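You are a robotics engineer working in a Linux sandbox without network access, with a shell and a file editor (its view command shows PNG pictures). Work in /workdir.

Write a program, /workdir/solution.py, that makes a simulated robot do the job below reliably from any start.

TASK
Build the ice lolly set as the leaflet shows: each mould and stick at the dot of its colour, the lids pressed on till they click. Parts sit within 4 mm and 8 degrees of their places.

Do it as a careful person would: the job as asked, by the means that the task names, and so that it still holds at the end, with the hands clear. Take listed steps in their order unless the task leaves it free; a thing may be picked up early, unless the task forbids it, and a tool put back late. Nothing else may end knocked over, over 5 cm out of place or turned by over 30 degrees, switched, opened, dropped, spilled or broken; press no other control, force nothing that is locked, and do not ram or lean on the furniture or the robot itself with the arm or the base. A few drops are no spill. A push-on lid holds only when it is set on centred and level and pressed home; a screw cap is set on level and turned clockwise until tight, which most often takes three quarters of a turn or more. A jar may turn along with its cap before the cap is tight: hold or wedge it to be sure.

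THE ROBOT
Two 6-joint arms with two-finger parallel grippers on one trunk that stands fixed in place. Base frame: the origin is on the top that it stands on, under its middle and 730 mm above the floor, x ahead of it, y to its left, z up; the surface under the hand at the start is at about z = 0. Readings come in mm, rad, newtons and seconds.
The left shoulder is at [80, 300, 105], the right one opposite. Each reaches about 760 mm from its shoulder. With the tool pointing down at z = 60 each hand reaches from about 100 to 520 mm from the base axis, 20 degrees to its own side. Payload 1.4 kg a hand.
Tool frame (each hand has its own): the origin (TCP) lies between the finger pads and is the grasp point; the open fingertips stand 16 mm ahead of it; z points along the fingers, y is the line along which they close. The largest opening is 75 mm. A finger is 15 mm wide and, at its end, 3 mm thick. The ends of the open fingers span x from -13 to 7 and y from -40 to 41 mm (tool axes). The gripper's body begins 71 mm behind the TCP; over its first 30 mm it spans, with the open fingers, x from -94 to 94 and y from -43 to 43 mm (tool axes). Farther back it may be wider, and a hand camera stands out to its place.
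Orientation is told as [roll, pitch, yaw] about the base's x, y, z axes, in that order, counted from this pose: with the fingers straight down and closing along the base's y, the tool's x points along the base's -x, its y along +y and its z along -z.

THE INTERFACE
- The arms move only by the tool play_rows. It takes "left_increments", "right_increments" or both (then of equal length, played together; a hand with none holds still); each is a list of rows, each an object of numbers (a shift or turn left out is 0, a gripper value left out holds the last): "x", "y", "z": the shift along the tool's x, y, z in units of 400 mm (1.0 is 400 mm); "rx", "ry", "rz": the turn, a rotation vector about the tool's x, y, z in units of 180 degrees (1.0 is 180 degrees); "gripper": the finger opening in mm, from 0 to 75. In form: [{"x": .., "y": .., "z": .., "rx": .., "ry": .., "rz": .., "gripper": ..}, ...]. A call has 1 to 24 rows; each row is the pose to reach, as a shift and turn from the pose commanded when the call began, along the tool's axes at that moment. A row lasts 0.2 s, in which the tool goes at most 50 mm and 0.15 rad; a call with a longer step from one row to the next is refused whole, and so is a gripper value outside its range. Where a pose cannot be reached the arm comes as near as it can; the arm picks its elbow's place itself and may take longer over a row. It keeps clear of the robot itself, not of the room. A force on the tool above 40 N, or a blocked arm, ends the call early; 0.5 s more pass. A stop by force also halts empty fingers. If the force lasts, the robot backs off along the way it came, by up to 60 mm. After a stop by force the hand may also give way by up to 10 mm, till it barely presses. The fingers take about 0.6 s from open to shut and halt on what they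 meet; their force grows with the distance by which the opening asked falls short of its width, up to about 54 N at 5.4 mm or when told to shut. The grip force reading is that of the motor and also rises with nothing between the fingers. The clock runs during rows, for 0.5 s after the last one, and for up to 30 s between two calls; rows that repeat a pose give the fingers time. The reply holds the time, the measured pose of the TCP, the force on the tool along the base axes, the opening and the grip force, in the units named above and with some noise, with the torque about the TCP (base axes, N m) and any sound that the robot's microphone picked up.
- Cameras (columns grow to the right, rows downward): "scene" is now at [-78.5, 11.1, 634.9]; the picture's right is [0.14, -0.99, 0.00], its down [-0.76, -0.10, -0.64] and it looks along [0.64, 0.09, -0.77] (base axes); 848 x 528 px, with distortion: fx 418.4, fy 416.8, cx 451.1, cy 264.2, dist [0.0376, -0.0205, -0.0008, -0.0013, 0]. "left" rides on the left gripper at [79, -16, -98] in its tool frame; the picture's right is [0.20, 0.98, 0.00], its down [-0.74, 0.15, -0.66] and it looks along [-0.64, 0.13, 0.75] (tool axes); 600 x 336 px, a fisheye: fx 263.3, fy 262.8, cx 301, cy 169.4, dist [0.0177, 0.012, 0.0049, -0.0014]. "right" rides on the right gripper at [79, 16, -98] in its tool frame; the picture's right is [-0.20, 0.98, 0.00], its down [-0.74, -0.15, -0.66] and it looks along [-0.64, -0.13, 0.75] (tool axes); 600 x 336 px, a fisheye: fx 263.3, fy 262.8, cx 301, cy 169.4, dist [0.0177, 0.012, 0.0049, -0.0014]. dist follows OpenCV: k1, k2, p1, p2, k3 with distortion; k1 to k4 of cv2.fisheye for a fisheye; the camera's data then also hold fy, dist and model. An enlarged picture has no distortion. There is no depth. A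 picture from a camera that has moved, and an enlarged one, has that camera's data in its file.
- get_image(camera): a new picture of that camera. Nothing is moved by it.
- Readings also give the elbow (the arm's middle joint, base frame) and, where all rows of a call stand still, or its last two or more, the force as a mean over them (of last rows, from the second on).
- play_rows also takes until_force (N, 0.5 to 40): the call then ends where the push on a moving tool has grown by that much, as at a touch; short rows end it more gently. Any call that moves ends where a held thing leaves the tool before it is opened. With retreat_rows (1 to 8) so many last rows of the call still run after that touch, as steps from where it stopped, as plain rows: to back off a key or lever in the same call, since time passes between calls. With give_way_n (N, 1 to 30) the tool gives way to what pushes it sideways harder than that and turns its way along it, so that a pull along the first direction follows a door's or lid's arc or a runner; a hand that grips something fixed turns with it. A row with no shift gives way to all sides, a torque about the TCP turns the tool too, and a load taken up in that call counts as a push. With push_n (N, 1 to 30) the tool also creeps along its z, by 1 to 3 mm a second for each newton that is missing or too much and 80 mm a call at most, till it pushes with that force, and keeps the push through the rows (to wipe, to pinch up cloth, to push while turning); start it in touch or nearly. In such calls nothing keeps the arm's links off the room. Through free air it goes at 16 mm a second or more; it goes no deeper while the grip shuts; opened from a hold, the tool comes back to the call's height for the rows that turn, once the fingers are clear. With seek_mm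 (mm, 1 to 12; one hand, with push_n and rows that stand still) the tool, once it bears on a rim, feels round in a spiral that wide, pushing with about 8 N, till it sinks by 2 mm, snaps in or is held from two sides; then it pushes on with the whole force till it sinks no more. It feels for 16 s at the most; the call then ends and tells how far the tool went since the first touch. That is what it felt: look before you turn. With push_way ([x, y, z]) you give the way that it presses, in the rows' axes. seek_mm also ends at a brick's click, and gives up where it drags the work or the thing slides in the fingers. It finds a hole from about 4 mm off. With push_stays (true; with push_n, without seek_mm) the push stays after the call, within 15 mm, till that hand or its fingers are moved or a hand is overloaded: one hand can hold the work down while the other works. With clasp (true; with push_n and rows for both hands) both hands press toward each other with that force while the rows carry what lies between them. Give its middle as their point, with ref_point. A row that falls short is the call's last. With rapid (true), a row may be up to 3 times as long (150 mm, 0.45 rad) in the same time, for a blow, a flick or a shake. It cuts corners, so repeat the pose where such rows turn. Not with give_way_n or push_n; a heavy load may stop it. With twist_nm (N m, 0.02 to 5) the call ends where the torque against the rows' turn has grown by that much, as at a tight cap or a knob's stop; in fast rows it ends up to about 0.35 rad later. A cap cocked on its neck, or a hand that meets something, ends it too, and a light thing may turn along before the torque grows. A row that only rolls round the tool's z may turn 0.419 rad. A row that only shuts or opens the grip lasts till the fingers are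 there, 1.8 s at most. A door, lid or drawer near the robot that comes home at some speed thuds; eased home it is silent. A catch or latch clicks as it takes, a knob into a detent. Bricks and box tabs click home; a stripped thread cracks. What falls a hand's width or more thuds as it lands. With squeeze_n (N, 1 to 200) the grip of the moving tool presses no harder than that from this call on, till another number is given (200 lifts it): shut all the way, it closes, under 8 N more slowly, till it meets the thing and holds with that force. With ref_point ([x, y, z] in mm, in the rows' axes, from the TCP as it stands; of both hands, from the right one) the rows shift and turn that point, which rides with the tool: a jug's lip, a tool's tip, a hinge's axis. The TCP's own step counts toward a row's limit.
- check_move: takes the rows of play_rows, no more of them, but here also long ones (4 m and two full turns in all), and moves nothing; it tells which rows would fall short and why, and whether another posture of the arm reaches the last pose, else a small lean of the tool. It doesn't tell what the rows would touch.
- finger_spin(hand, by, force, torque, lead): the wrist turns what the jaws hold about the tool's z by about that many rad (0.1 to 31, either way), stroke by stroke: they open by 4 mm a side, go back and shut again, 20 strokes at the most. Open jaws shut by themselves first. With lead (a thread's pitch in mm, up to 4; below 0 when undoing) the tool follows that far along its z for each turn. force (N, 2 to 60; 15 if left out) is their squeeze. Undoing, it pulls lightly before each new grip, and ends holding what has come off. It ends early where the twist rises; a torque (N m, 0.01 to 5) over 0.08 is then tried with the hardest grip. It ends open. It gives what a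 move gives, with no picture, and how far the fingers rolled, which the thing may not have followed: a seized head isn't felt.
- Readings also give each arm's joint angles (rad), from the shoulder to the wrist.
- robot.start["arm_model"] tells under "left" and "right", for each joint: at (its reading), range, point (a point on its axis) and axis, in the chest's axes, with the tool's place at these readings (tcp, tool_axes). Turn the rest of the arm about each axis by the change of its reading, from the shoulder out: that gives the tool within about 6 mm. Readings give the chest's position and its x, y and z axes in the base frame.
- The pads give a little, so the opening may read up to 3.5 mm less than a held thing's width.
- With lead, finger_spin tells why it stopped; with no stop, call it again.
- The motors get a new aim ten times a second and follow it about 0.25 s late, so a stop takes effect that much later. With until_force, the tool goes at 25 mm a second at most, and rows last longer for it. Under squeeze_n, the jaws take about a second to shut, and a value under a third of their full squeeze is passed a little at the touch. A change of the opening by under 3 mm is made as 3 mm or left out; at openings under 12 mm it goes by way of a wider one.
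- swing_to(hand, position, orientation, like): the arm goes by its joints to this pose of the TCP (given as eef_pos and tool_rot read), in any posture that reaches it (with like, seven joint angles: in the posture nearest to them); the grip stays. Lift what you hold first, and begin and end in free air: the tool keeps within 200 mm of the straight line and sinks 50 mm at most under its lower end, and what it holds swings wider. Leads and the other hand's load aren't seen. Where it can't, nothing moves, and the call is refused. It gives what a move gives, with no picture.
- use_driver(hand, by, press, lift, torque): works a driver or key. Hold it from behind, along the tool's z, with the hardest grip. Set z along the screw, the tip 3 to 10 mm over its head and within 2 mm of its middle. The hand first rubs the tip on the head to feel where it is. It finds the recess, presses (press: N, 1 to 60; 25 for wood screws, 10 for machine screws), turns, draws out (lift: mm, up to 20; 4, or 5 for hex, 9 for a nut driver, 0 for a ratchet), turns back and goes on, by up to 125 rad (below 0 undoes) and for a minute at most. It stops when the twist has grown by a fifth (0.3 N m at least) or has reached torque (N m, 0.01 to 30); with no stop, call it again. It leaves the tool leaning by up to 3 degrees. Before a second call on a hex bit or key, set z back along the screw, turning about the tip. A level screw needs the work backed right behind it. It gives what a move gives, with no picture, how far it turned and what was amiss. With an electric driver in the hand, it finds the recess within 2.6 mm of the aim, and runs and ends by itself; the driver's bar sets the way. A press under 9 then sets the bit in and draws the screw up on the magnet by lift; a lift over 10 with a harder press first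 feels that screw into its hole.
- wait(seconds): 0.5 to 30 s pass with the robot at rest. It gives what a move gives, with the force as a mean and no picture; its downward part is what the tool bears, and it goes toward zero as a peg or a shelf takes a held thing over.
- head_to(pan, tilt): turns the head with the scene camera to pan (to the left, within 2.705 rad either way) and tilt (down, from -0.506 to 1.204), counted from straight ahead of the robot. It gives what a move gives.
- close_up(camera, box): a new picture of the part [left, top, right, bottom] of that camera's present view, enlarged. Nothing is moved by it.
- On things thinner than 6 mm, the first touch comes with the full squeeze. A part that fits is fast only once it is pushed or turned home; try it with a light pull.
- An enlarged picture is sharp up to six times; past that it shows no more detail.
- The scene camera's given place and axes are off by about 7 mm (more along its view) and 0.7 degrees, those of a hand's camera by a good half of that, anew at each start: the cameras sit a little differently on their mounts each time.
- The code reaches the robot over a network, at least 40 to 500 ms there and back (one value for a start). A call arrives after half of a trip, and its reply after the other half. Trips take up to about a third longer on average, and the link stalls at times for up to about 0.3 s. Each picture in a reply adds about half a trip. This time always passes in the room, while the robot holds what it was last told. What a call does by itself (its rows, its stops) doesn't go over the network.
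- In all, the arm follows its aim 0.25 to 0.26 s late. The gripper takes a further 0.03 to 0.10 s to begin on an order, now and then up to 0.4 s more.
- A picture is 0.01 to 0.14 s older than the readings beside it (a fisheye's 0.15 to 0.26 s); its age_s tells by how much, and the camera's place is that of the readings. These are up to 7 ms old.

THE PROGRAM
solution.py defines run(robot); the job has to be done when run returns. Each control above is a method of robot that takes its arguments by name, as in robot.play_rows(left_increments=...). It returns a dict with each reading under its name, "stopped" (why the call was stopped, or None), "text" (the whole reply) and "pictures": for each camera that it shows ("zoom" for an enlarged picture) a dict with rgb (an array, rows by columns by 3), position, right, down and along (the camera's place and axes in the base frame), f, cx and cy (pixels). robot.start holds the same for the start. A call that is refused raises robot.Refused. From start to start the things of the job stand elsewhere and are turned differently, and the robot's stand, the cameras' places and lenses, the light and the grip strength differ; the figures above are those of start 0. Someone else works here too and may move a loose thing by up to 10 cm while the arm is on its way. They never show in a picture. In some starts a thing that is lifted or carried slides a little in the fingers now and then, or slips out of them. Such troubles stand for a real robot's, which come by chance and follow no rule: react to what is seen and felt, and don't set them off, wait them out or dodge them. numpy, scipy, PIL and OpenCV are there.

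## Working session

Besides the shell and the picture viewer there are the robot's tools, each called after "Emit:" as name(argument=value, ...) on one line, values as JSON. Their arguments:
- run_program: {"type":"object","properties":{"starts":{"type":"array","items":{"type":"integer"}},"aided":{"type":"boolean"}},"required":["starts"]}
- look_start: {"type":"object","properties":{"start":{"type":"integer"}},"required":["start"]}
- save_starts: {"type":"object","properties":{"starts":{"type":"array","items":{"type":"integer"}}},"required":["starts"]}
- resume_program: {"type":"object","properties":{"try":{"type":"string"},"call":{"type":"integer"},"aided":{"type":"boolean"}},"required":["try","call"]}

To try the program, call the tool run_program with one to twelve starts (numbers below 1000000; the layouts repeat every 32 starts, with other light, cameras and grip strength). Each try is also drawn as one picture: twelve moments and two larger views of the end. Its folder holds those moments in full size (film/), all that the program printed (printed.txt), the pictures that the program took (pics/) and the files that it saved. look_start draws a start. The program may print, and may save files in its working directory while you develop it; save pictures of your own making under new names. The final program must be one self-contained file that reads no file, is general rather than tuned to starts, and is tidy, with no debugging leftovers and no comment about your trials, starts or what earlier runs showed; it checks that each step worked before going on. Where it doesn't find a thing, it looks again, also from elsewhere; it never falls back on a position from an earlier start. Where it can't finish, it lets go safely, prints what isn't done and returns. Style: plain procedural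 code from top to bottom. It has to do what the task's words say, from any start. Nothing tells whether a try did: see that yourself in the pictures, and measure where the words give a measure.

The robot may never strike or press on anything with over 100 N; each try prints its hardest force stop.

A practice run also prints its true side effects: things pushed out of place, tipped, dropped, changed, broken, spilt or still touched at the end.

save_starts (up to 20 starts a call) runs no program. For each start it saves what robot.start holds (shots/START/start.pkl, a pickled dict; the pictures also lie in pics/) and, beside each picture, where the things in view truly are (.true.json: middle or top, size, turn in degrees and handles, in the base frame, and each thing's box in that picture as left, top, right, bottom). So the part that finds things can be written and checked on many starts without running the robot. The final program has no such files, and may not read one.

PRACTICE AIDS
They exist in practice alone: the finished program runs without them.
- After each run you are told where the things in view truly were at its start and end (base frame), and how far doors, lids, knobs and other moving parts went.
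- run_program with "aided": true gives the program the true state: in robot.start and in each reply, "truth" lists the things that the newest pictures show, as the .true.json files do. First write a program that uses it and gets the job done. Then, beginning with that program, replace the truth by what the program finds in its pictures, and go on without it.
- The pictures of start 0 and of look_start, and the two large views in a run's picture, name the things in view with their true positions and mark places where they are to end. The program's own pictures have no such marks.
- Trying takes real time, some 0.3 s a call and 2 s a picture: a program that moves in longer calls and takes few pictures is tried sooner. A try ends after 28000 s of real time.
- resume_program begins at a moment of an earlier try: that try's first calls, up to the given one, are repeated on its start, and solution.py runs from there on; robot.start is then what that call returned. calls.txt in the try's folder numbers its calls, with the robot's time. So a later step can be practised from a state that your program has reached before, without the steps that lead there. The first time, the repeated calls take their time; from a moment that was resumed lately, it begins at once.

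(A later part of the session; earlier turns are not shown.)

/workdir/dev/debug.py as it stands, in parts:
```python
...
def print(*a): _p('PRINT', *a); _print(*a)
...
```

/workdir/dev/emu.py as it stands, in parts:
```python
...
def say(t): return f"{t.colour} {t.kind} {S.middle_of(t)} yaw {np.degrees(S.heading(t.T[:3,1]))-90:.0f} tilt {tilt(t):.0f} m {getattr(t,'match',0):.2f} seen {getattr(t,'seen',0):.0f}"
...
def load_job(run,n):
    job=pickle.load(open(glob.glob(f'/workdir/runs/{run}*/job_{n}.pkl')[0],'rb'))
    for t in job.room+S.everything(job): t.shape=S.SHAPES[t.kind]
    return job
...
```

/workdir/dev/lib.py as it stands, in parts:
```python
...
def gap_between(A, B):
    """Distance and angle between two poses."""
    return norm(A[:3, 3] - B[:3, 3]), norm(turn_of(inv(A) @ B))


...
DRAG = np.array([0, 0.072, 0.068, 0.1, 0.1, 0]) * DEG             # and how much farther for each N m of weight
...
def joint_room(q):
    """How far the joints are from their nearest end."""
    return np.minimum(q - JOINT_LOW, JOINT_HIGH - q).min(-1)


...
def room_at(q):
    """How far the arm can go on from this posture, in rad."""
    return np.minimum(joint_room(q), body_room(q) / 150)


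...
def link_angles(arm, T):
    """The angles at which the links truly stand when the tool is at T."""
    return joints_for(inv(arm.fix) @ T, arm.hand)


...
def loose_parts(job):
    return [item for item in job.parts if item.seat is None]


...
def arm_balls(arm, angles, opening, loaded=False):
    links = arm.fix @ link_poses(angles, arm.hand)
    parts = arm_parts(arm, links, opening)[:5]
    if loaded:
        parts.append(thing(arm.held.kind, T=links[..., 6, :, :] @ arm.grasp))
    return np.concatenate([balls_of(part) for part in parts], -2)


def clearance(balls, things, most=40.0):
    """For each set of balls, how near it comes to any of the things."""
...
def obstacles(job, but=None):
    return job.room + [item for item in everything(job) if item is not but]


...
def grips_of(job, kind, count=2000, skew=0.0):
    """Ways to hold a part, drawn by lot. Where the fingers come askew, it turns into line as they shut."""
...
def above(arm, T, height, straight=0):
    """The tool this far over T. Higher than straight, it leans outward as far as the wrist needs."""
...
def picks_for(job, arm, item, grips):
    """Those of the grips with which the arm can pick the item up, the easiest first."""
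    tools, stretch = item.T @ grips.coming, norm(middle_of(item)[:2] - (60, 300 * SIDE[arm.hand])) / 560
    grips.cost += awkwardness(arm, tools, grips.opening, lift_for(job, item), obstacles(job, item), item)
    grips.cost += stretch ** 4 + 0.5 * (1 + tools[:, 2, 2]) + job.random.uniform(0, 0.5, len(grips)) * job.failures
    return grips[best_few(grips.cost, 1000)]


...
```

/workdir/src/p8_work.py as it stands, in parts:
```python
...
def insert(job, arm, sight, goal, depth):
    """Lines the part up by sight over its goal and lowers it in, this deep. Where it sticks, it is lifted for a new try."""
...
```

View /workdir/tmp/a.png

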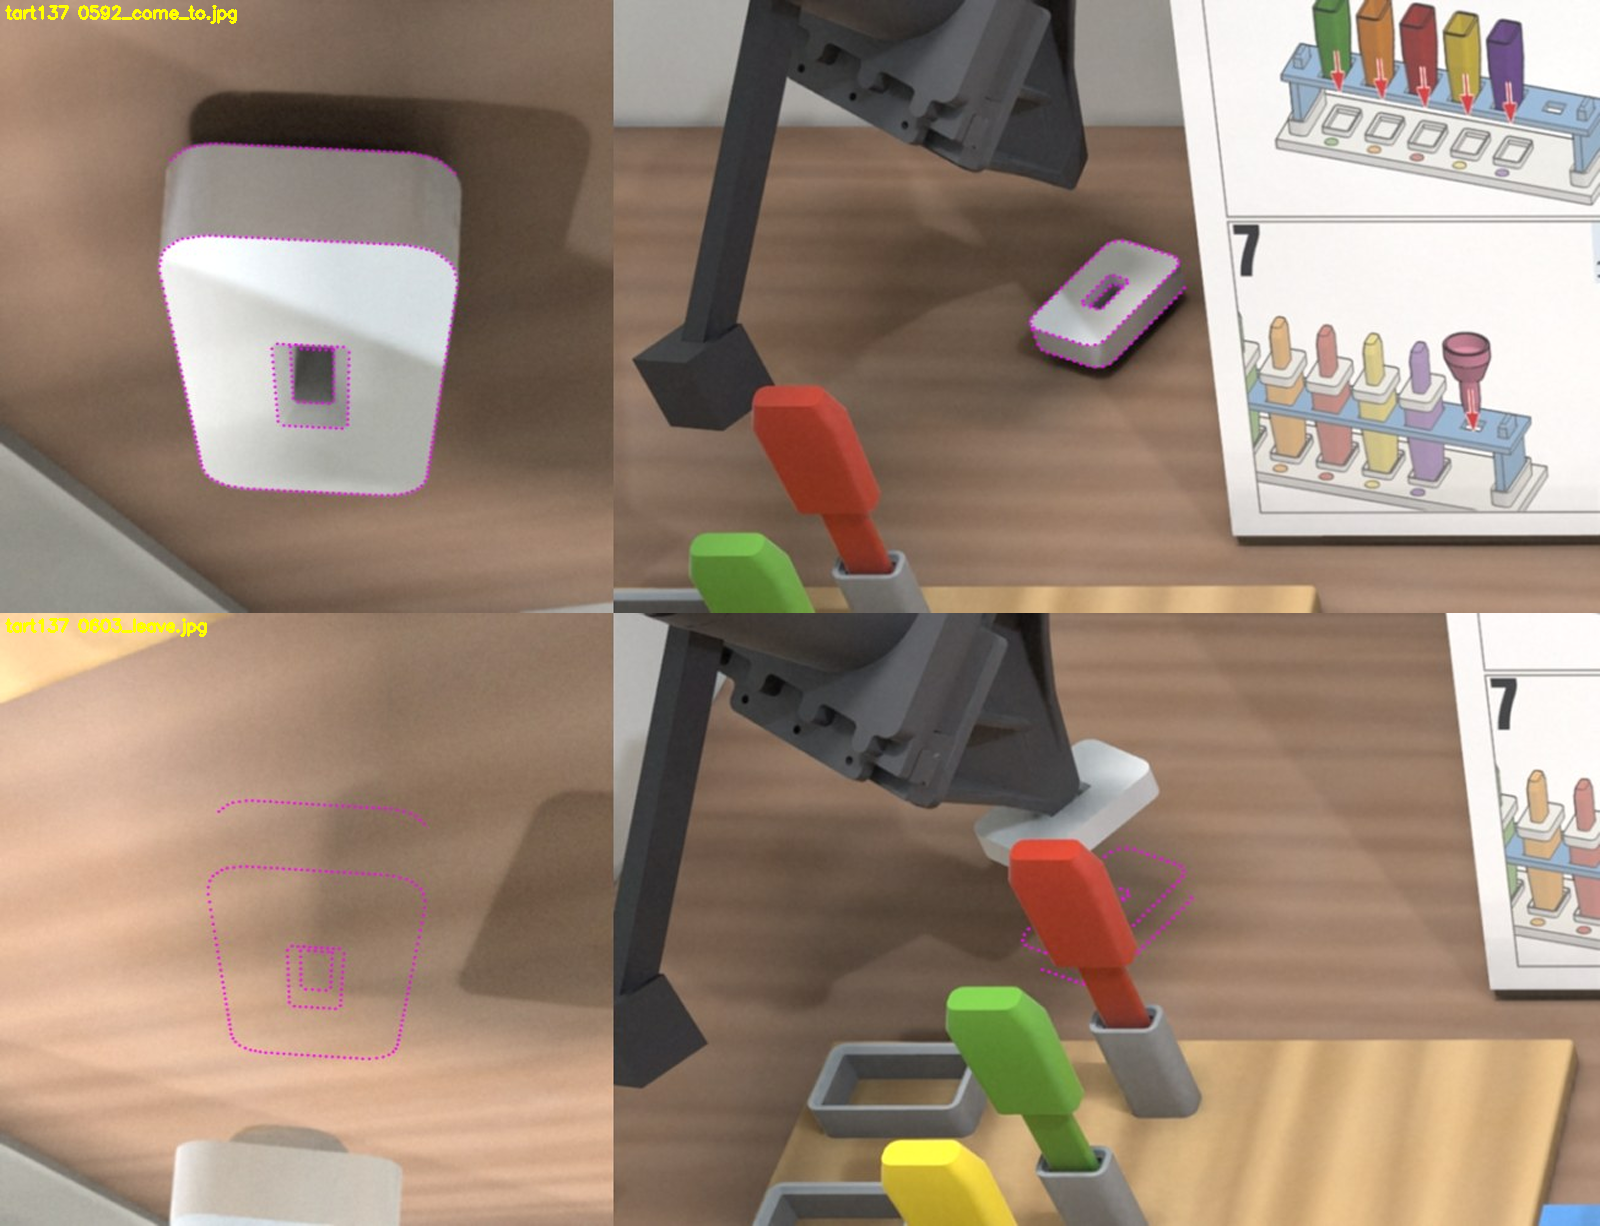

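```bash
cd /workdir; cat > tmp/w.py <<'E'
import sys; sys.path.insert(0,'dev')
from emu import *
for run,n in (('052_start137',545),('049_start97',704),('048_start93',None),('048_start94',None)):
    if n is None:
        k=int([l for l in open(f'runs/{run}/log.txt') if 'PLAN DRAG' in l][0][1:].split()[0])
        n=max(j for j in (int(p.split('_')[-1][:-4]) for p in glob.glob(f'runs/{run}/job_*.pkl')) if j<=k)
    job=load_job(run,n); item=[t for t in S.loose_parts(job) if t.kind=='lid'][0]; arm=job.arms['left']
    print(run,n,say(item))
    for skew in (0,24,35,45):
        g=S.grips_of(job,'lid',60000,skew*S.DEG); tools=item.T@g.coming
        q=S.link_angles(arm,tools)-arm.zero; ok=(S.joint_room(q)>0.04)&(tools[:,2,2]<0)
        p=S.picks_for(job,arm,item,g)
        print('  skew',skew,'reachable',ok.sum(),'picks',len(p),p.cost[:1],[ (x.width,np.degrees(S.gap_between(x.tool,x.coming)[1]).round(),np.round((item.T@x.coming)[:3,2],2)*100) for x in p[:1]])
        if skew==24 and ok.any():
            k=np.flatnonzero(ok)[:1500]; ang=S.link_angles(arm,tools[k]); obs=S.obstacles(job,item)
            balls=S.arm_balls(arm,ang,g.opening[k]); G=np.array([S.clearance(balls,[o]) for o in obs]+[4*S.clearance(balls,[item])-2]); 
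            for b in np.argsort(-G.min(0))[:4]: print('     ',G[:,b].min().round(1),(obs+[item])[G[:,b].argmin()].kind,g.width[k[b]],tools[k[b],:3,2]*100,q[k[b]], 'raised',S.room_at(S.link_angles(arm,S.above(arm,tools[k[b]],45))-arm.zero).round(2))
E
python3 tmp/w.py
```

```text
052_start137 545 white lid [651.5 323.8   7.5] yaw 66 tilt 0 m 0.99 seen 214
  skew 0 reachable 6304 picks 0 [] []
  skew 24 reachable 6113 picks 6 [4.9] [(np.float64(28.0), np.float64(6.0), array([ 64., -35., -69.]))]
      1.6 table 28.0 [ 63.3  -3.8 -77.3] [ 0.   0.9  1.1  0.5 -0.  -0.1] raised 0.54
      1.4 table 28.0 [ 52.   -2.3 -85.4] [ 0.   1.1  0.7  0.8 -0.  -0.1] raised -0.16
      1.3 table 28.0 [ 70.1  -6.8 -71. ] [ 0.   0.8  1.3  0.3 -0.1 -0.1] raised 0.76
      0.1 table 28.0 [ 60.6  -1.8 -79.6] [ 0.   0.9  1.   0.6 -0.  -0.1] raised 0.44
  skew 35 reachable 6066 picks 13 [4.8] [(np.float64(28.0), np.float64(6.0), array([ 63., -36., -69.]))]
  skew 45 reachable 6162 picks 14 [4.9] [(np.float64(28.0), np.float64(6.0), array([ 61., -34., -71.]))]
049_start97 704 white lid [643.4 295.8   7.5] yaw 55 tilt 0 m 0.96 seen 151
  skew 0 reachable 4159 picks 40 [4.7] [(np.float64(28.0), np.float64(0.0), array([ 63., -44., -64.]))]
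  skew 24 reachable 6082 picks 13 [4.7] [(np.float64(28.0), np.float64(0.0), array([ 63., -44., -64.]))]
      3.8 table 28.0 [ 25.  -39.3 -88.5] [ 0.2  1.   0.9  1.  -0.5  2. ] raised 0.09
      2.8 table 28.0 [ 20.9 -51.7 -83. ] [ 0.3  1.1  0.8  1.1 -0.6  1.9] raised 0.09
      1.2 table 28.0 [ 53.5 -50.8 -67.6] [ 0.2  0.8  1.3  0.4 -0.6 -0.7] raised 0.75
      1.1 leaflet 28.0 [ 13.6 -28.7 -94.8] [ 0.2  1.2  0.6  1.3 -0.3  2. ] raised 0.04
  skew 35 reachable 6035 picks 25 [4.7] [(np.float64(28.0), np.float64(0.0), array([ 64., -45., -63.]))]
  skew 45 reachable 5885 picks 14 [4.8] [(np.float64(28.0), np.float64(0.0), array([ 62., -44., -65.]))]
048_start93 631 white lid [640.2 268.5   7.5] yaw 83 tilt 0 m 0.96 seen 201
  skew 0 reachable 1867 picks 0 [] []
  skew 24 reachable 4800 picks 18 [4.4] [(np.float64(28.0), np.float64(3.0), array([ 64.,  -4., -77.]))]
      2.7 table 28.0 [ 56.1   4.  -82.7] [-0.1  0.9  1.1  0.6  0.1  0.1] raised 0.52
      2.2 table 28.0 [ 58.3   3.2 -81.2] [-0.1  0.8  1.2  0.5  0.1  0.1] raised 0.59
      1.8 table 28.0 [ 62.   -7.2 -78.2] [-0.1  0.8  1.3  0.4 -0.  -0.1] raised 0.71
      1.8 stick 28.0 [ 62.6  -7.3 -77.7] [-0.1  0.8  1.3  0.4 -0.  -0.1] raised 0.73
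  skew 35 reachable 5011 picks 25 [4.4] [(np.float64(28.0), np.float64(3.0), array([ 63.,  -4., -77.]))]
  skew 45 reachable 5049 picks 17 [4.6] [(np.float64(28.0), np.float64(6.0), array([ 68.,  -0., -73.]))]
048_start94 539 white lid [620.7 268.4   7.5] yaw 39 tilt 0 m 0.97 seen 255
  skew 0 reachable 9942 picks 51 [4.8] [(np.float64(28.0), np.float64(0.0), array([ 43., -53., -73.]))]
  skew 24 reachable 7494 picks 46 [4.7] [(np.float64(28.0), np.float64(5.0), array([ 45., -47., -76.]))]
      5.3 table 28.0 [ 20.9 -44.8 -86.9] [ 0.1  1.2  0.6  1.3 -0.5  1.9] raised 0.16
      3.3 table 28.0 [ 23.5 -42.2 -87.6] [ 0.1  1.1  0.8  1.1 -0.5  2. ] raised 0.1
      3.2 table 28.0 [ 36.7 -42.6 -82.7] [ 0.   1.1  0.7  1.  -0.5 -0.8] raised -0.2
      3.1 table 28.0 [ 18.5 -36.2 -91.4] [ 0.1  1.2  0.6  1.3 -0.4  2. ] raised 0.1
  skew 35 reachable 7247 picks 51 [4.7] [(np.float64(28.0), np.float64(0.0), array([ 43., -53., -73.]))]
  skew 45 reachable 7023 picks 48 [4.7] [(np.float64(28.0), np.float64(0.0), array([ 43., -53., -73.]))]
```

```bash
cd /workdir; n=$(grep -n "out of reach" runs/052_start129/log.txt | head -1 | cut -d: -f1); sed -n "$((n-12)),$((n+150))p" runs/052_start129/log.txt | cut -c1-215
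```

```text
[387 598s 553r]     settle (2, 2) x 1 z 122.6 left [0.5 0.6 0.3] 0.3deg F [-0.1 -0.1  0.9]
[389 601s 554r]     settle (1.2, 3) x 2 z 113.6 left [0.7 0.1 0.6] 0.1deg F [ 3.  -4.2  0.6]
[391 601s 557r]   look aim hand [ 1.7  1.2 -0.9  0.1  0.3 -0.3] | [ 0.1  0.  -0.1 -0.  -0.1 -0. ] [ 0.1 -0.3  0.  -0.  -0.   0.2] | lid 0.97/99 base 0.37/402 deck 0.96/609 mould 0.43/28 mould 0.62/156
[392 604s 558r]     settle (0.6, 7) x 1 z 110.5 left [ 0.2 -0.4  1. ] 0.2deg F [ 0.   1.2 -0.6]
[395 608s 562r]     press 8 moved [-0.   0.6 -0.2] high 3.6 clicks 0
[397 614s 569r]     press 22 moved [ 1.2 -0.  -1.3] high 2.3 clicks 0
[399 621s 576r]     press 31 moved [-0.1 -0.1 -1. ] high 1.3 clicks 0
[401 629s 584r]     press 40 moved [ 16.9 -20.6 103.7] high 106.5 clicks 0
[404 633s 590r]   look aim hand [-0.6 -1.8  3.6  0.4 -0.7 -0.2] | [-0.6 -0.1 -1.1  0.3  6.4  0.1] [-0.2  0.  -0.  -0.  -0.   0.2] | lid 0.90/112 base 0.87/344 deck 0.89/1015 mould 0.91/195 mould 0.95/159
[406 644s 596r]     settle (2, 2) x 2 z 121.3 left [ -20.1   20.7 -123.4] 27.3deg F [-1.   1.3 -0.4]
[409 656s 604r]     settle (1.2, 3) x 3 z 112.3 left [ -23.2   22.2 -124.6] 27.4deg F [-1.3  3.4 -2.3]
[411 656s 606r]   look aim hand [ 1.5  0.8  1.  -0.   0.   0.2] | [-0.   0.   0.1  0.   0.  -0. ] [-0.  -0.2 -0.  -0.  -0.   0.1] | lid 0.99/86 base 0.88/279 deck 0.92/1089 mould 0.94/192 mould 0.93/162
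[416 676s 618r]    TEXT ['left hand out of reach, approached as far as the arm can: row 4 (row 4: joint 6 at its end (1 is at the shoulder); short by 10.0 mm and 0.035 rad)']
[416 676s 618r] FAILED white lid [352.9 -43.  316.9] yaw -252.4 tilt 48.0 m 0.99/86 off [ 16.7  -3.6 228.4]
[416 676s 618r] PRINT Trying again: the left arm was stopped: out of reach
[419 678s 622r]   look see_held hand [ 0.2  0.3  0.7  0.  -0.1 -0.2] | [-0.1  0.   0.2 -0.  -0.1 -0. ] | lid 1.00/79
[420 681s 623r]     route left 24 gaps 80 19 19 [-1.   0.5  1.2  1.4  0.  -2. ]
[423 684s 628r]   stand [-0.   0.1 -0.   0.  -0.   0. ] 0.25
[425 684s 631r]   look aim hand [ 0.6  1.1 -0.8 -0.4  0.6  0.1] | [ 0.1 -0.  -0.2 -0.  -0.1  0. ] [ 0.1  0.2  0.   0.   0.  -0.2] | lid 0.96/101 base 0.33/347 deck 0.95/747 mould 0.59/92 mould 0.65/195
[427 690s 633r]     settle (2, 2) x 2 z 121.4 left [-0.6  0.  -1.4] 0.1deg F [ 0.1 -1.6  0.5]
[428 691s 634r]     settle (1.2, 3) x 1 z 112.4 left [-0.6  0.2 -1.5] 0.1deg F [ 2.  -2.7  1.8]
[430 691s 637r]   look aim hand [ 1.3  1.9 -0.9 -0.1  0.2  0.3] | [ 0.1  0.  -0.1 -0.  -0.1 -0. ] [ 0.2 -0.1  0.   0.  -0.  -0. ] | lid 0.96/108 base 0.31/393 deck 0.96/687 mould 0.50/65 mould 0.65/178
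[434 698s 640r]     settle (0.6, 7) x 4 z 109.3 left [-0.2  0.4  0.4] 0.2deg F [ 2.4 -3.4  0.7]
[437 702s 645r]     press 8 moved [-0.3  0.1 -1.1] high -0.4 clicks 0
[438 706s 648r]    TEXT ['heard: snap']
[439 708s 649r]     press 22 moved [-1.2 -0.  -1.4] high -1.8 clicks 1
[440 709s 650r]     fingers 37.0 -> 37.1 0.1
[443 711s 654r]   look place hand [ 1.4 -0.   1.3 -0.1 -0.1 -0.2] | [ 0.2  0.5 -0.1 -0.5  0.8 -0.2] | lid 0.84/225 mould 0.58/60
[443 711s 654r] PLACED white lid [353.6 -25.8  88.4] yaw -259.3 tilt 0.9 m 0.84/225 off [-0.3  0.4 -0.1]
[445 711s 658r] PLAN white lid [352.4 256.9  16.5] yaw -0.5 tilt 0.0 m 0.98/221 x 20 left cost 2.5 skew 0 tilt 10 ['48 [-3.8  0.  21.2] [ 0.2  0.  -1. ]'] 
[445 711s 658r]     route left 83 gaps 39 18 18 [-0.1  0.   2.   1.   0.   0.1]
[448 724s 662r]     settle (3, 2) x 1 z 67.2 left [0.8 0.  0.2] 0.2deg F [ 1.7 -1.   2.5]
[450 724s 666r]   look come_to hand [-0.2 -1.9 -1.5 -0.   0.1  0. ] | [-0.3 -0.1  0.3  0.1 -0.1  0.1] | lid 0.99/407
[451 727s 667r]     settle (1.5, 3) x 1 z 54.5 left [ 0.5  0.6 -0.6] 0.1deg F [-0.3 -0.7  1.8]
[452 728s 667r]     settle (1.1, 4) x 1 z 30.5 left [ 0.6  0.6 -0.7] 0.2deg F [1.7 0.3 1.6]
[453 730s 668r]     fingers 0 45 -> 47.1 42.9
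[456 732s 673r]   look see_held hand [-0.3 -0.4  0.3  0.   0.   0. ] | [ 0.3  0.6  0.2 -0.4  0.3 -0.4] | lid 0.98/290
[456 732s 673r]     route left 44 gaps 21 21 21 [-0.8  0.4  1.3  1.3 -0.1 -0.6]
[459 738s 679r]   stand [-0.2  0.9 -0.  -0.   0.   0.3] 0.32
[461 738s 682r]   look aim hand [-1.5  0.3 -0.2  0.1 -0.4 -0.1] | [-0.2 -0.1  0.3 -0.1 -0.1 -0. ] [ 0.  -0.6  0.  -0.  -0.  -0.2] | lid 0.88/173 base 0.51/476 deck 0.98/865 mould 0.61/52 mould 0.90/115 mould 0.81/26
[462 743s 684r]     settle (2, 2) x 1 z 122.5 left [-0.7 -0.2 -0.5] 0.2deg F [ 1.6 -1.9  1.8]
[463 744s 684r]     settle (1.2, 3) x 1 z 113.5 left [ 0.3 -0.7  0.3] 0.4deg F [ 3.8 -3.4  2.1]
[465 744s 688r]   look aim hand [-1.2  0.8 -1.4  0.3  0.1 -0.2] | [ 0. -0. -0.  0. -0. -0.] [-0.  -0.3  0.   0.  -0.   0. ] | lid 0.84/170 base 0.44/507 deck 0.98/849 mould 0.78/33 mould 0.85/87 mould 0.83/266 lid 0
[467 748s 689r]     settle (0.6, 7) x 2 z 110.5 left [-0.4  0.   0. ] 0.1deg F [-3.2  3.5 -3.3]
[470 753s 693r]     press 8 moved [ 0.1 -0.2 -0.3] high 1.2 clicks 1
[471 756s 696r]    TEXT ['heard: snap']
[472 758s 697r]     press 22 moved [-0.1 -0.5 -1.6] high -0.4 clicks 2
[473 759s 698r]     fingers 57.0 -> 56.9 0.1
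[476 761s 702r]   look place hand [ 0.1  0.8 -0.2  0.   0.   0. ] | [-0.1  0.3  0.  -0.1 -0.  -0.4] | lid 0.93/311 mould 0.74/64
[476 761s 702r] PLACED white lid [345.2  13.7  88.5] yaw -79.4 tilt 0.1 m 0.93/311 off [-0.5 -0.4  0. ]
[478 761s 705r] PLAN white lid [406.4 256.5  16.5] yaw -0.4 tilt 0.0 m 0.97/214 x -20 left cost 2.4 skew 0 tilt 13 ['48 [-4.7  0.  21.6] [ 0.2  0.  -1. ]'] 
[478 761s 705r]     route left 37 gaps 35 16 16 [-0.1  0.2  1.8  0.9  0.   0.1]
[480 770s 706r]     settle (3, 2) x 1 z 67.6 left [ 0.7 -0.6 -0.3] 0.4deg F [3.4 0.6 0.5]
[482 770s 708r]   look come_to hand [ 0.1 -1.7 -1.7 -0.  -0.   0. ] | [-0.5 -0.1  0.3  0.2 -0.1  0. ] | lid 0.99/389
[483 773s 709r]     settle (1.5, 3) x 1 z 55.0 left [-0.4  0.5 -1.5] 0.2deg F [ 0.7 -0.3  1.6]
[485 776s 709r]     settle (1.1, 4) x 2 z 31.0 left [-0.1  0.3  0.1] 0.1deg F [-1.8  0.5 -1.7]
[486 778s 710r]     fingers 0 45 -> 47.1 44.5
[489 780s 713r]   look see_held hand [-0.6 -1.4  0.2 -0.  -0.1 -0. ] | [-0.8  0.6 -0.5 -0.2  0.2 -0.2] | lid 0.96/292
[489 780s 713r]     route left 43 gaps 22 21 21 [-0.7  0.2  1.5  1.2 -0.1 -0.6]
[492 786s 717r]   stand [-0.  0. -0.  0. -0. -0.] 0.27
[494 786s 720r]   look aim hand [-1.4  0.8 -0.3  0.1 -0.2 -0.1] | [-0.2 -0.1  0.4 -0.1  0.1 -0. ] [ 0.1  0.   0.   0.  -0.   0. ] | lid 0.88/164 base 0.50/515 deck 0.99/838 mould 0.70/49 mould 0.75/144 mould 0.85/26
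[496 792s 722r]     settle (2, 2) x 2 z 122.6 left [ 0.9 -0.9  1.1] 0.5deg F [-2.2  1.7 -0.6]
[497 793s 722r]     settle (1.2, 3) x 1 z 113.6 left [ 0.3 -0.3  0.3] 0.3deg F [ 2.9 -1.3  1.7]
[499 793s 725r]   look aim hand [-0.8  0.5 -0.9  0.2  0.  -0.1] | [ 0.   0.  -0.1 -0.  -0.  -0. ] [-0.1  0.   0.   0.  -0.   0. ] | lid 0.87/168 base 0.43/524 deck 0.99/820 mould 0.77/49 mould 0.68/100 mould 0.88/27
[503 800s 727r]     settle (0.6, 7) x 4 z 110.5 left [-0.3  0.4 -0.1] 0.1deg F [ 2.3 -2.9  1.4]
[506 804s 729r]     press 8 moved [-0.1 -0.   0. ] high 1.2 clicks 2
[507 807s 731r]    TEXT ['heard: snap']
[508 809s 732r]     press 22 moved [ 0.3 -0.2 -1.4] high -0.1 clicks 3
[509 810s 732r]     fingers 57.0 -> 56.9 0.1
[512 812s 734r]   look place hand [ 0.3  0.1 -0.8  0.  -0.   0. ] | [-0.   0.1 -0.4 -0.1  0.  -0.4] | lid 0.89/306 mould 0.59/73
[512 812s 734r] PLACED white lid [338.2  51.9  88.1] yaw -79.4 tilt 0.1 m 0.89/306 off [ 0.6 -0.  -0.4]
[514 812s 737r] PLAN white lid [552.1 314.2   7.5] yaw 55.4 tilt 0.0 m 0.98/210 x -60 left cost 3.1 skew 0 tilt 16 ['48 [-5.3  0.  21.5] [ 0.3  0.  -1. ]'] 
[514 812s 737r]     route left 77 gaps 36 12 12 [0.  0.8 1.  1.2 0.2 0.9]
[517 824s 739r]     settle (3, 2) x 1 z 58.5 left [2.4 0.3 3.4] 0.8deg F [5.8 0.7 0.2]
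[519 824s 740r]   look come_to hand [ 0.7 -3.5 -2.5 -0.1 -0.1  0.1] | [-0.5 -0.2  0.4  0.2 -0.3 -0.1] | lid 0.98/396
[520 827s 741r]     settle (1.5, 3) x 1 z 45.9 left [ 0.7 -0.5 -2.1] 0.2deg F [ 2.  -0.5  0.1]
[522 830s 742r]     settle (1.1, 4) x 2 z 21.9 left [ 0.3 -0.3 -1.3] 0.1deg F [-5.1  0.3 -1.1]
[523 832s 742r]     fingers 0 45 -> 46.8 42.1
[526 834s 745r]   look see_held hand [ 1.8  0.6  1.  -0.  -0.1  0.1] | [ 1.2  0.6  0.8 -0.4  0.1  0.1] | lid 0.87/286
[526 834s 745r]     route left 70 gaps 20 20 22 [-0.6  0.1  1.7  1.2 -0.2 -0.7]
[530 844s 750r]   stand [ 0. -0.  0.  0.  0.  0.] 0.25
[532 844s 753r]   look aim hand [-0.9  0.6 -0.4  0.  -0.2 -0.1] | [-0.3 -0.1  0.5 -0.3 -0.1 -0.2] [ 0.  -0.  -0.   0.  -0.  -0.1] | lid 0.88/179 base 0.49/494 deck 0.98/798 mould 0.78/54 mould 0.80/221 mould 0.83/26
[533 849s 753r]     settle (2, 2) x 1 z 125.4 left [0.6 0.  1.2] 0.2deg F [ 2.5 -0.6  2.9]
[534 850s 754r]     settle (1.2, 3) x 1 z 116.4 left [ 0.4 -0.2 -1.3] 0.3deg F [ 2.1 -1.7  2.1]
[536 850s 756r]   look aim hand [-0.6  0.4 -1.2  0.1  0.1 -0.2] | [ 0.   0.   0.1 -0.  -0.  -0. ] [-0.1  0.1  0.   0.   0.   0. ] | lid 0.79/181 base 0.42/506 deck 0.98/729 mould 0.83/54 mould 0.79/109 mould 0.82/23
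[537 853s 757r]     settle (0.6, 7) x 1 z 113.4 left [ 0.5  0.2 -0.3] 0.2deg F [ 2.  -1.4  1.4]
[540 858s 760r]     press 8 moved [ 0.2 -0.1 -0.2] high 1.3 clicks 3
[541 860s 761r]    TEXT ['heard: snap']
[542 862s 762r]     press 22 moved [-0.4 -0.  -1.5] high -0.2 clicks 4
[543 864s 762r]     fingers 57.0 -> 56.8 0.0
[546 865s 765r]   look place hand [ 0.5  0.7 -0.5  0.  -0.   0. ] | [ 0.3 -0.4 -0.  -0.1  0.1 -0.7] | lid 0.90/309 mould 0.65/84
[546 865s 765r] PLACED white lid [330.6  91.8  88.5] yaw -79.7 tilt 0.2 m 0.90/309 off [ 0.  0. -0.]
[548 865s 769r]     route left 41 gaps 38 29 29 [ 0.  -0.6  1.2  1.4  0.   0. ]
[573 873s 785r] PLAN DRAG white lid [168.  305.7   7.5] yaw -218.7 tilt 0.0 m 0.84/205 right 8.12300834944166 [-16.4 -79.9] [ -4.4  70.3 -71. ]
[573 873s 785r]     route right 96 gaps 26 -5 -5 [ 1.3  1.   0.8  0.6  0.2 -0.3]
[577 898s 790r]     settle (3, 2) x 2 z 68.7 left [-3.7 -2.6 -0.3] 0.4deg F [ 1.   2.9 -0.2]
[579 898s 793r]   look come_to hand [ 1.3  0.1 -3.6  0.1 -0.1 -0. ] | [-0.3 -0.6  0.5  0.5  0.5 -0. ] | lid 0.98/275
[582 903s 794r]     settle (1.5, 3) x 3 z 56.2 left [-2.3 -2.2 -1.6] 0.3deg F [-0.7 -3.6 -2.2]
[585 907s 796r]     settle (1.2, 3) x 3 z 37.2 left [-2.8 -3.6 -8. ] 0.8deg F [2.4 4.6 0.5]
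[588 912s 798r]     press 3 moved [ 0.5 -2.5 -0.6] high None clicks 4
[593 920s 806r]   look leave hand [-0.4  0.6  0.2 -0.1 -0.   0. ] | [1.7 2.4 0.2 0.4 0.4 9.4] | lid 0.98/339
[595 920s 817r] PLAN white lid [152.9 227.5   7.7] yaw -209.3 tilt 0.5 m 0.98/339 x -100 right cost 7.1 skew 18 tilt 41 ['48 [-9.9  0.  19.1] [ 0.6  0.  -0.8]'] 
[595 920s 817r]     route right 72 gaps 1 1 28 [1.3 0.8 1.  1.  0.6 0.9]
[599 938s 823r]     settle (3, 2) x 2 z 56.2 left [-4.3 -2.9 -7.3] 0.6deg F [0.9 3.1 0.4]
[601 938s 825r]   look come_to hand [ 0.7  1.  -2.2  0.1 -0.   0. ] | [-0.1 -0.   0.4  0.4  0.3  0.1] | lid 0.87/314
[604 944s 827r]     settle (1.5, 3) x 3 z 43.5 left [-3.  -2.6 -0.6] 0.2deg F [0.7 1.2 0.4]
[608 949s 829r]     settle (1.1, 4) x 4 z 19.5 left [-3.1 -3.7 -5.5] 0.8deg F [0.9 2.4 0.4]
[608 949s 829r] PRINT Trying again: something is in the way of the white lid
[610 952s 830r]     route right 85 gaps 24 24 27 [ 0.  -0.6  1.2  1.4  0.   0. ]
[614 961s 841r] PLAN white lid [152.9 227.5   8.1] yaw -209.2 tilt 1.1 m 0.87/314 x -100 right cost 7.2 skew 17 tilt 40 ['48 [-9.3  0.  18.9] [ 0.6  0.  -0.8]'] 
[614 961s 841r]     route right 85 gaps 30 27 27 [1.3 0.9 0.9 1.  0.6 0.9]
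[618 977s 846r]     settle (3, 2) x 2 z 56.3 left [-3.5 -2.7 -3.7] 0.4deg F [2.8 6.  0.6]
[620 977s 848r]   look come_to hand [ 0.3  1.  -2.9  0.  -0.  -0. ] | [-0.2 -0.1  0.4 -0.1  0.1  0. ] | lid 0.83/299
[623 982s 850r]     settle (1.5, 3) x 3 z 43.7 left [-3.4 -3.1 -4.8] 0.5deg F [1.6 4.3 0.3]
[627 987s 852r]     settle (1.1, 4) x 4 z 19.7 left [-3.4 -3.9 -5.4] 1.0deg F [-1.3 -2.4 -0.2]
[627 987s 852r] PRINT Trying again: something is in the way of the white lid
[629 991s 853r]     route right 86 gaps 22 22 27 [ 0.  -0.6  1.2  1.4  0.   0. ]
[633 999s 864r] PLAN white lid [152.7 227.3   8.5] yaw -209.2 tilt 1.0 m 0.83/299 x -100 right cost 6.4 skew 12 tilt 42 ['48 [-8.8  0.  17.5] [ 0.7  0.  -0.8]'] 
[633 999s 864r]     route right 87 gaps 29 29 30 [1.2 0.9 0.8 1.1 0.7 1.1]
[637 1016s 869r]     settle (3, 2) x 2 z 55.3 left [-2.9 -2.5 -2.8] 0.2deg F [2.4 5.5 1.7]
[639 1016s 872r]   look come_to hand [-0.2  1.  -2.7  0.  -0.  -0. ] | [-0.1 -0.1  0.3 -0.1 -0.1  0. ] | lid 0.86/307
[642 1021s 873r]     settle (1.5, 3) x 3 z 42.7 left [-2.7 -2.3 -1.1] 0.1deg F [ 0.5  0.2 -1.2]
[646 1026s 876r]     settle (1.1, 4) x 4 z 18.7 left [-3.4 -4.2 -8.3] 0.9deg F [0.8 2.9 1. ]
[646 1026s 876r] PRINT Trying again: something is in the way of the white lid
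[648 1030s 877r]     route right 88 gaps 27 27 27 [ 0.  -0.6  1.2  1.4  0.   0. ]
[652 1038s 889r] PLAN white lid [152.7 227.2   8.8] yaw -209.2 tilt 0.9 m 0.86/307 x -100 right cost 7.0 skew 16 tilt 36 ['48 [-8.2  0.  18.7] [ 0.6  0.  -0.8]'] 
[652 1038s 889r]     route right 86 gaps 30 21 21 [1.3 0.9 0.8 1.1 0.5 1. ]
[656 1055s 895r]     settle (3, 2) x 2 z 56.9 left [-2.3 -1.9  0.7] 0.2deg F [2.9 8.3 0.6]
[658 1055s 897r]   look come_to hand [-0.2  0.7 -0.7  0.2 -0.1  0. ] | [-0.2 -0.   0.3  0.3  0.2 -0.2] | lid 0.97/309
[661 1060s 899r]     settle (1.5, 3) x 3 z 44.2 left [-2.3 -3.4 -2.6] 0.4deg F [1.4 5.8 1.8]
[665 1066s 901r]     settle (1.1, 4) x 4 z 20.2 left [-2.2 -2.8 -3.4] 0.4deg F [1.4 5.4 0. ]
[666 1068s 902r]     fingers 0 45 -> 47.1 43.7
[669 1070s 906r]   look see_held hand [ 0.4  0.4 -0.   0.  -0.  -0. ] | [-6.8  0.9  4.5  0.8  1.6  0.3] | lid 0.78/229
[669 1070s 907r]     route right 37 gaps 14 14 22 [0.9 0.6 1.  1.  0.5 0.7]
[672 1076s 913r]   stand [ 0.  -0.1  0.  -0.   0.  -0. ] 0.24
[674 1076s 916r]   look aim hand [ 0.3  1.2 -0.8 -0.  -0.2 -0.1] | [ 0.1  0.1 -0.2  0.   0.2  0. ] [ 0.1  0.  -0.   0.   0.   0.1] | lid 0.67/232 base 0.23/253 frame 0.89/60 deck 0.97/403 mould 0.65/59 mould 0.74/17
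[676 1082s 918r]     settle (2, 2) x 2 z 122.3 left [-1.6 -1.5  2.3] 0.6deg F [ 1.2  1.6 -0.7]
[679 1085s 920r]     settle (1.2, 3) x 3 z 113.3 left [-2.3 -2.4 -3.2] 0.1deg F [2.2 3.9 0.6]
[681 1085s 923r]   look aim hand [-0.7  0.4 -0.6 -0.1 -0.1  0.1] | [-0.   0.  -0.1 -0.  -0.   0. ] [-0.  0.  0.  0.  0. -0.] | lid 0.77/235 base 0.26/296 frame 1.00/26 deck 0.99/386 mould 0.50/57 mould 0.75/146 lid 
[688 1095s 928r]     settle (0.6, 7) x 7 z 110.2 left [-1.8 -2.8 -3.2] 0.2deg F [2.7 4.5 1. ]
[691 1101s 933r]     press 8 moved [4.  3.1 7.5] high 12.6 clicks 4
[694 1103s 937r]   look aim hand [ 0.2 -0.4  0.2  0.   0.  -0. ] | [-0.  -0.   0.   0.1 -0.  -0. ] [-0.1  0.  -0.   0.  -0.   0. ] | lid 0.69/226 base 0.25/273 frame 0.88/61 deck 0.97/401 mould 0.69/62 mould 0.88/15
[696 1107s 939r]     settle (2, 2) x 2 z 122.2 left [-2.6 -2.1 -2.2] 0.2deg F [0.6 1.8 1. ]
[699 1111s 941r]     settle (1.2, 3) x 3 z 113.2 left [-2.5 -1.8 -2.3] 0.1deg F [3.4 3.9 0.6]
[701 1111s 944r]   look aim hand [ 0.1  0.1  0.1 -0.  -0.  -0. ] | [ 0.1  0.   0.  -0.   0.1 -0. ] [ 0. -0. -0. -0. -0.  0.] | lid 0.74/227 base 0.24/307 frame 0.87/22 deck 0.99/388 mould 0.60/54 mould 0.78/90 lid 0
[708 1121s 950r]     settle (0.6, 7) x 7 z 110.2 left [-3.  -2.2 -3.2] 0.3deg F [3.1 2.9 0.9]
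[711 1127s 955r]     press 8 moved [2.  0.2 2.6] high 8.1 clicks 4
[714 1128s 959r]   look aim hand [ 0.3 -0.   0.9  0.2 -0.1 -0. ] | [-0.1 -0.   0.2 -0.1 -0.2 -0.1] [-0. -0. -0.  0. -0. -0.] | lid 0.68/229 base 0.26/248 frame 0.88/59 deck 0.96/417 mould 0.67/63 mould 0.83/179 lid 
[716 1133s 961r]     settle (2, 2) x 2 z 122.3 left [-3.6 -2.1 -4.9] 0.8deg F [2.  2.7 0.6]
[719 1137s 964r]     settle (1.2, 3) x 3 z 113.3 left [-3.6 -2.1 -4.6] 0.6deg F [3.5 3.3 1.2]
[721 1137s 967r]   look aim hand [ 0.1  0.3  0.2 -0.  -0.1  0. ] | [-0.1 -0.   0.1  0.   0.1 -0. ] [ 0.   0.1 -0.   0.  -0.  -0. ] | lid 0.74/231 base 0.24/296 frame 0.84/30 deck 0.98/391 mould 0.56/54 mould 0.85/13
[728 1147s 972r]     settle (0.6, 7) x 7 z 110.3 left [-3.6 -2.4 -6.4] 0.6deg F [1.1 1.4 0.4]
[731 1153s 977r]     press 8 moved [1.3 0.8 3.7] high 8.7 clicks 4
[732 1154s 978r] FAILED white lid [325.3 132.8 116.7] yaw -258.9 tilt 0.3 m 0.74/231 off [-1.3  2.7 28.2]
[732 1154s 978r] PRINT Trying again: the white lid does not go in
[735 1156s 981r]   look see_held hand [ 0.2 -0.5  0.2  0.  -0.   0. ] | [-0.4 -0.3  0.7  0.  -0.3 -0. ] | lid 0.69/234
[735 1156s 988r]     route right 31 gaps 25 25 47 [ 1.3  0.   2.1  0.4 -0.2 -0.2]
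[739 1170s 995r]     settle (1.5, 3) x 3 z 27.6 left [-1.6 -1.1 -1.2] 0.3deg F [1.2 3.1 0.1]
[742 1174s 998r]     settle (1, 3) x 3 z 19.6 left [-2.3 -4.  -3.7] 0.7deg F [0.3 2.7 0.9]
[743 1175s 998r]     fingers 57.0 -> 56.9 0.2
[746 1177s 1001r]   look leave hand [-1.6 -0.2 -2.2 -0.   0.   0. ] | [ 0.5  2.7  0.3  0.4  0.2 -0. ] | lid 0.72/237
[748 1177s 1004r] PLAN white lid [176.3  65.    7.7] yaw 58.5 tilt 0.5 m 0.72/237 x -100 left cost 2.4 skew 0 tilt 11 ['48 [ 4.   0.  20.1] [-0.2  0.  -1. ]'] 
[748 1177s 1004r]     route right 59 gaps 37 27 27 [ 0.  -0.6  1.2  1.4  0.   0. ]
```

```bash
cd /workdir; sed -n 395,403p runs/052_start129/calls.txt; cat > solution.py <<'E'
def run(robot):
    print(robot.start['stopped'])
    print(robot.start['text'])
E
```

```text
395 608.2 s play_rows
396 611.6 s play_rows
397 613.7 s play_rows
398 618.1 s play_rows
399 620.6 s play_rows
400 625.8 s play_rows
401 629.2 s play_rows
402 633.4 s play_rows
403 633.8 s close_up
```

Emit:
resume_program(try="052_start129", call=400)

```text
start 129: the program ran to its end; ended at 626 s after 0 calls; force stops 0; side effects: lm lid0 is still touched; picture: runs/053_start129/film.png
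truly, at the start (base frame, mm): lolly stand base middle [331.0, 42.0, 13.0], turned -79.0 degrees; end frame middle [370.0, -266.0, 43.0], turned 0.0 degrees; end frame middle [435.0, -266.0, 43.0], turned 0.0 degrees; mould deck middle [340.0, -170.0, 24.0], turned 0.0 degrees; lolly mould middle [360.0, 466.0, 38.0], turned -90.0 degrees; lolly stick middle [393.0, 344.0, 58.0], turned 0.0 degrees; lolly mould middle [527.0, 409.0, 38.0], turned -147.0 degrees; lolly stick middle [287.0, 344.0, 58.0], turned 0.0 degrees; lolly mould middle [280.0, 500.0, 38.0], turned -67.0 degrees; lolly stick middle [449.0, 344.0, 58.0], turned 0.0 degrees; lolly mould middle [394.0, 418.0, 47.0], turned 0.0 degrees; lolly stick middle [341.0, 344.0, 58.0], turned 0.0 degrees; lolly mould middle [233.0, 489.0, 11.0], turned -89.0 degrees; lolly stick middle [233.0, 344.0, 58.0], turned 0.0 degrees; lolly filler middle [281.0, -351.0, 32.0], turned 62.0 degrees; drip lid middle [282.0, 291.0, 17.0], turned -12.0 degrees
truly, at the end (base frame, mm): lolly stand base middle [331.0, 42.0, 13.0], turned -79.0 degrees; end frame middle [305.0, 171.0, 46.0], turned 101.0 degrees; end frame middle [357.0, -88.0, 46.0], turned 101.0 degrees; mould deck middle [332.0, 42.0, 65.0], turned -79.0 degrees; lolly mould middle [312.0, 140.0, 50.0], turned -79.0 degrees; lolly stick middle [393.0, 344.0, 58.0], turned 0.0 degrees; lolly mould middle [320.0, 101.0, 50.0], turned 101.0 degrees; lolly stick middle [287.0, 344.0, 58.0], turned 0.0 degrees; lolly mould middle [328.0, 61.0, 50.0], turned -79.0 degrees; lolly stick middle [449.0, 344.0, 58.0], turned 0.0 degrees; lolly mould middle [336.0, 23.0, 50.0], turned -79.0 degrees; lolly stick middle [341.0, 344.0, 58.0], turned 0.0 degrees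; lolly mould middle [344.0, -17.0, 49.0], turned 101.0 degrees; lolly stick middle [233.0, 344.0, 58.0], turned 0.0 degrees; lolly filler middle [281.0, -351.0, 32.0], turned 62.0 degrees; drip lid middle [346.0, -16.0, 92.0], turned -79.0 degrees
None
t: 625.8
left_eef_pos: [333.6, -25.8, 94.5]
left_tool_rot: [0.035, 0.152, -2.939]
left_force: [-0.9, -0.7, 33.3]
left_moment: [0.09, -0.14, 0.02]
left_opening: 27.0
left_grip_force: 44.1
left_joint angles: [1.019, 0.447, 0.0, 1.433, 1.176, 1.702, -1.927]
left_elbow: [130.1, 186.2, 342.8]
right_eef_pos: [213.2, -305.1, 391.1]
right_tool_rot: [-0.093, -1.009, 0.08]
right_force: [0.8, -0.8, 0.2]
right_moment: [0.03, -0.04, 0.0]
right_opening: 49.3
right_grip_force: 0.1
right_joint angles: [0.03, -0.592, 0.0, 1.239, 1.484, 1.62, -0.028]
right_elbow: [-66.9, -304.0, 323.9]
left joints allow a turn about the tool's z of: [0.0, -4.014]
chest position: [-0.1, -0.1, 105.2]
chest axes: [[1.0, 0.0, 0.0004], [0.0, 1.0, 0.0], [-0.0004, 0.0, 1.0]]
head pan, tilt: [0.002, 0.901]
```

Emit:
resume_program(try="052_start129", call=401)

```text
start 129: the program ran to its end; ended at 629 s after 0 calls; force stops 0; side effects: lm lid0 is still touched; picture: runs/054_start129/film.png
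truly, at the start (base frame, mm): lolly stand base middle [331.0, 42.0, 13.0], turned -79.0 degrees; end frame middle [370.0, -266.0, 43.0], turned 0.0 degrees; end frame middle [435.0, -266.0, 43.0], turned 0.0 degrees; mould deck middle [340.0, -170.0, 24.0], turned 0.0 degrees; lolly mould middle [360.0, 466.0, 38.0], turned -90.0 degrees; lolly stick middle [393.0, 344.0, 58.0], turned 0.0 degrees; lolly mould middle [527.0, 409.0, 38.0], turned -147.0 degrees; lolly stick middle [287.0, 344.0, 58.0], turned 0.0 degrees; lolly mould middle [280.0, 500.0, 38.0], turned -67.0 degrees; lolly stick middle [449.0, 344.0, 58.0], turned 0.0 degrees; lolly mould middle [394.0, 418.0, 47.0], turned 0.0 degrees; lolly stick middle [341.0, 344.0, 58.0], turned 0.0 degrees; lolly mould middle [233.0, 489.0, 11.0], turned -89.0 degrees; lolly stick middle [233.0, 344.0, 58.0], turned 0.0 degrees; lolly filler middle [281.0, -351.0, 32.0], turned 62.0 degrees; drip lid middle [282.0, 291.0, 17.0], turned -12.0 degrees
truly, at the end (base frame, mm): lolly stand base middle [331.0, 42.0, 13.0], turned -79.0 degrees; end frame middle [305.0, 171.0, 46.0], turned 101.0 degrees; end frame middle [357.0, -88.0, 46.0], turned 101.0 degrees; mould deck middle [331.0, 41.0, 65.0], turned -79.0 degrees; lolly mould middle [311.0, 140.0, 50.0], turned -79.0 degrees; lolly stick middle [393.0, 344.0, 58.0], turned 0.0 degrees; lolly mould middle [319.0, 101.0, 50.0], turned 101.0 degrees; lolly stick middle [287.0, 344.0, 58.0], turned 0.0 degrees; lolly mould middle [327.0, 61.0, 50.0], turned -79.0 degrees; lolly mould middle [335.0, 22.0, 50.0], turned -79.0 degrees; lolly stick middle [341.0, 344.0, 58.0], turned 0.0 degrees; lolly mould middle [343.0, -17.0, 50.0], turned 101.0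 degrees; lolly stick middle [233.0, 344.0, 58.0], turned 0.0 degrees; lolly filler middle [281.0, -351.0, 32.0], turned 62.0 degrees; drip lid middle [369.0, -40.0, 196.0], turned -84.0 degrees; drip lid middle [340.0, 266.0, 17.0], turned 0.0 degrees
None
t: 629.2
left_eef_pos: [355.7, -45.5, 217.6]
left_tool_rot: [0.365, 0.491, -2.859]
left_force: [1.6, -3.4, 0.3]
left_moment: [0.02, 0.09, -0.01]
left_opening: 27.0
left_grip_force: 44.1
left_joint angles: [1.079, 0.223, 0.0, 1.442, 0.986, 1.936, -1.965]
left_elbow: [97.1, 231.2, 361.8]
right_eef_pos: [213.3, -305.0, 391.1]
right_tool_rot: [-0.093, -1.009, 0.08]
right_force: [0.5, -0.6, 0.7]
right_moment: [0.0, 0.0, -0.01]
right_opening: 49.3
right_grip_force: 0.1
right_joint angles: [0.028, -0.59, 0.0, 1.239, 1.482, 1.62, -0.028]
right_elbow: [-66.9, -304.0, 323.9]
left joints allow a turn about the tool's z of: [0.0, -4.189]
chest position: [-0.1, -0.1, 105.2]
chest axes: [[1.0, 0.0, 0.0], [0.0, 1.0, 0.0], [0.0, 0.0, 1.0]]
head pan, tilt: [0.002, 0.901]
```

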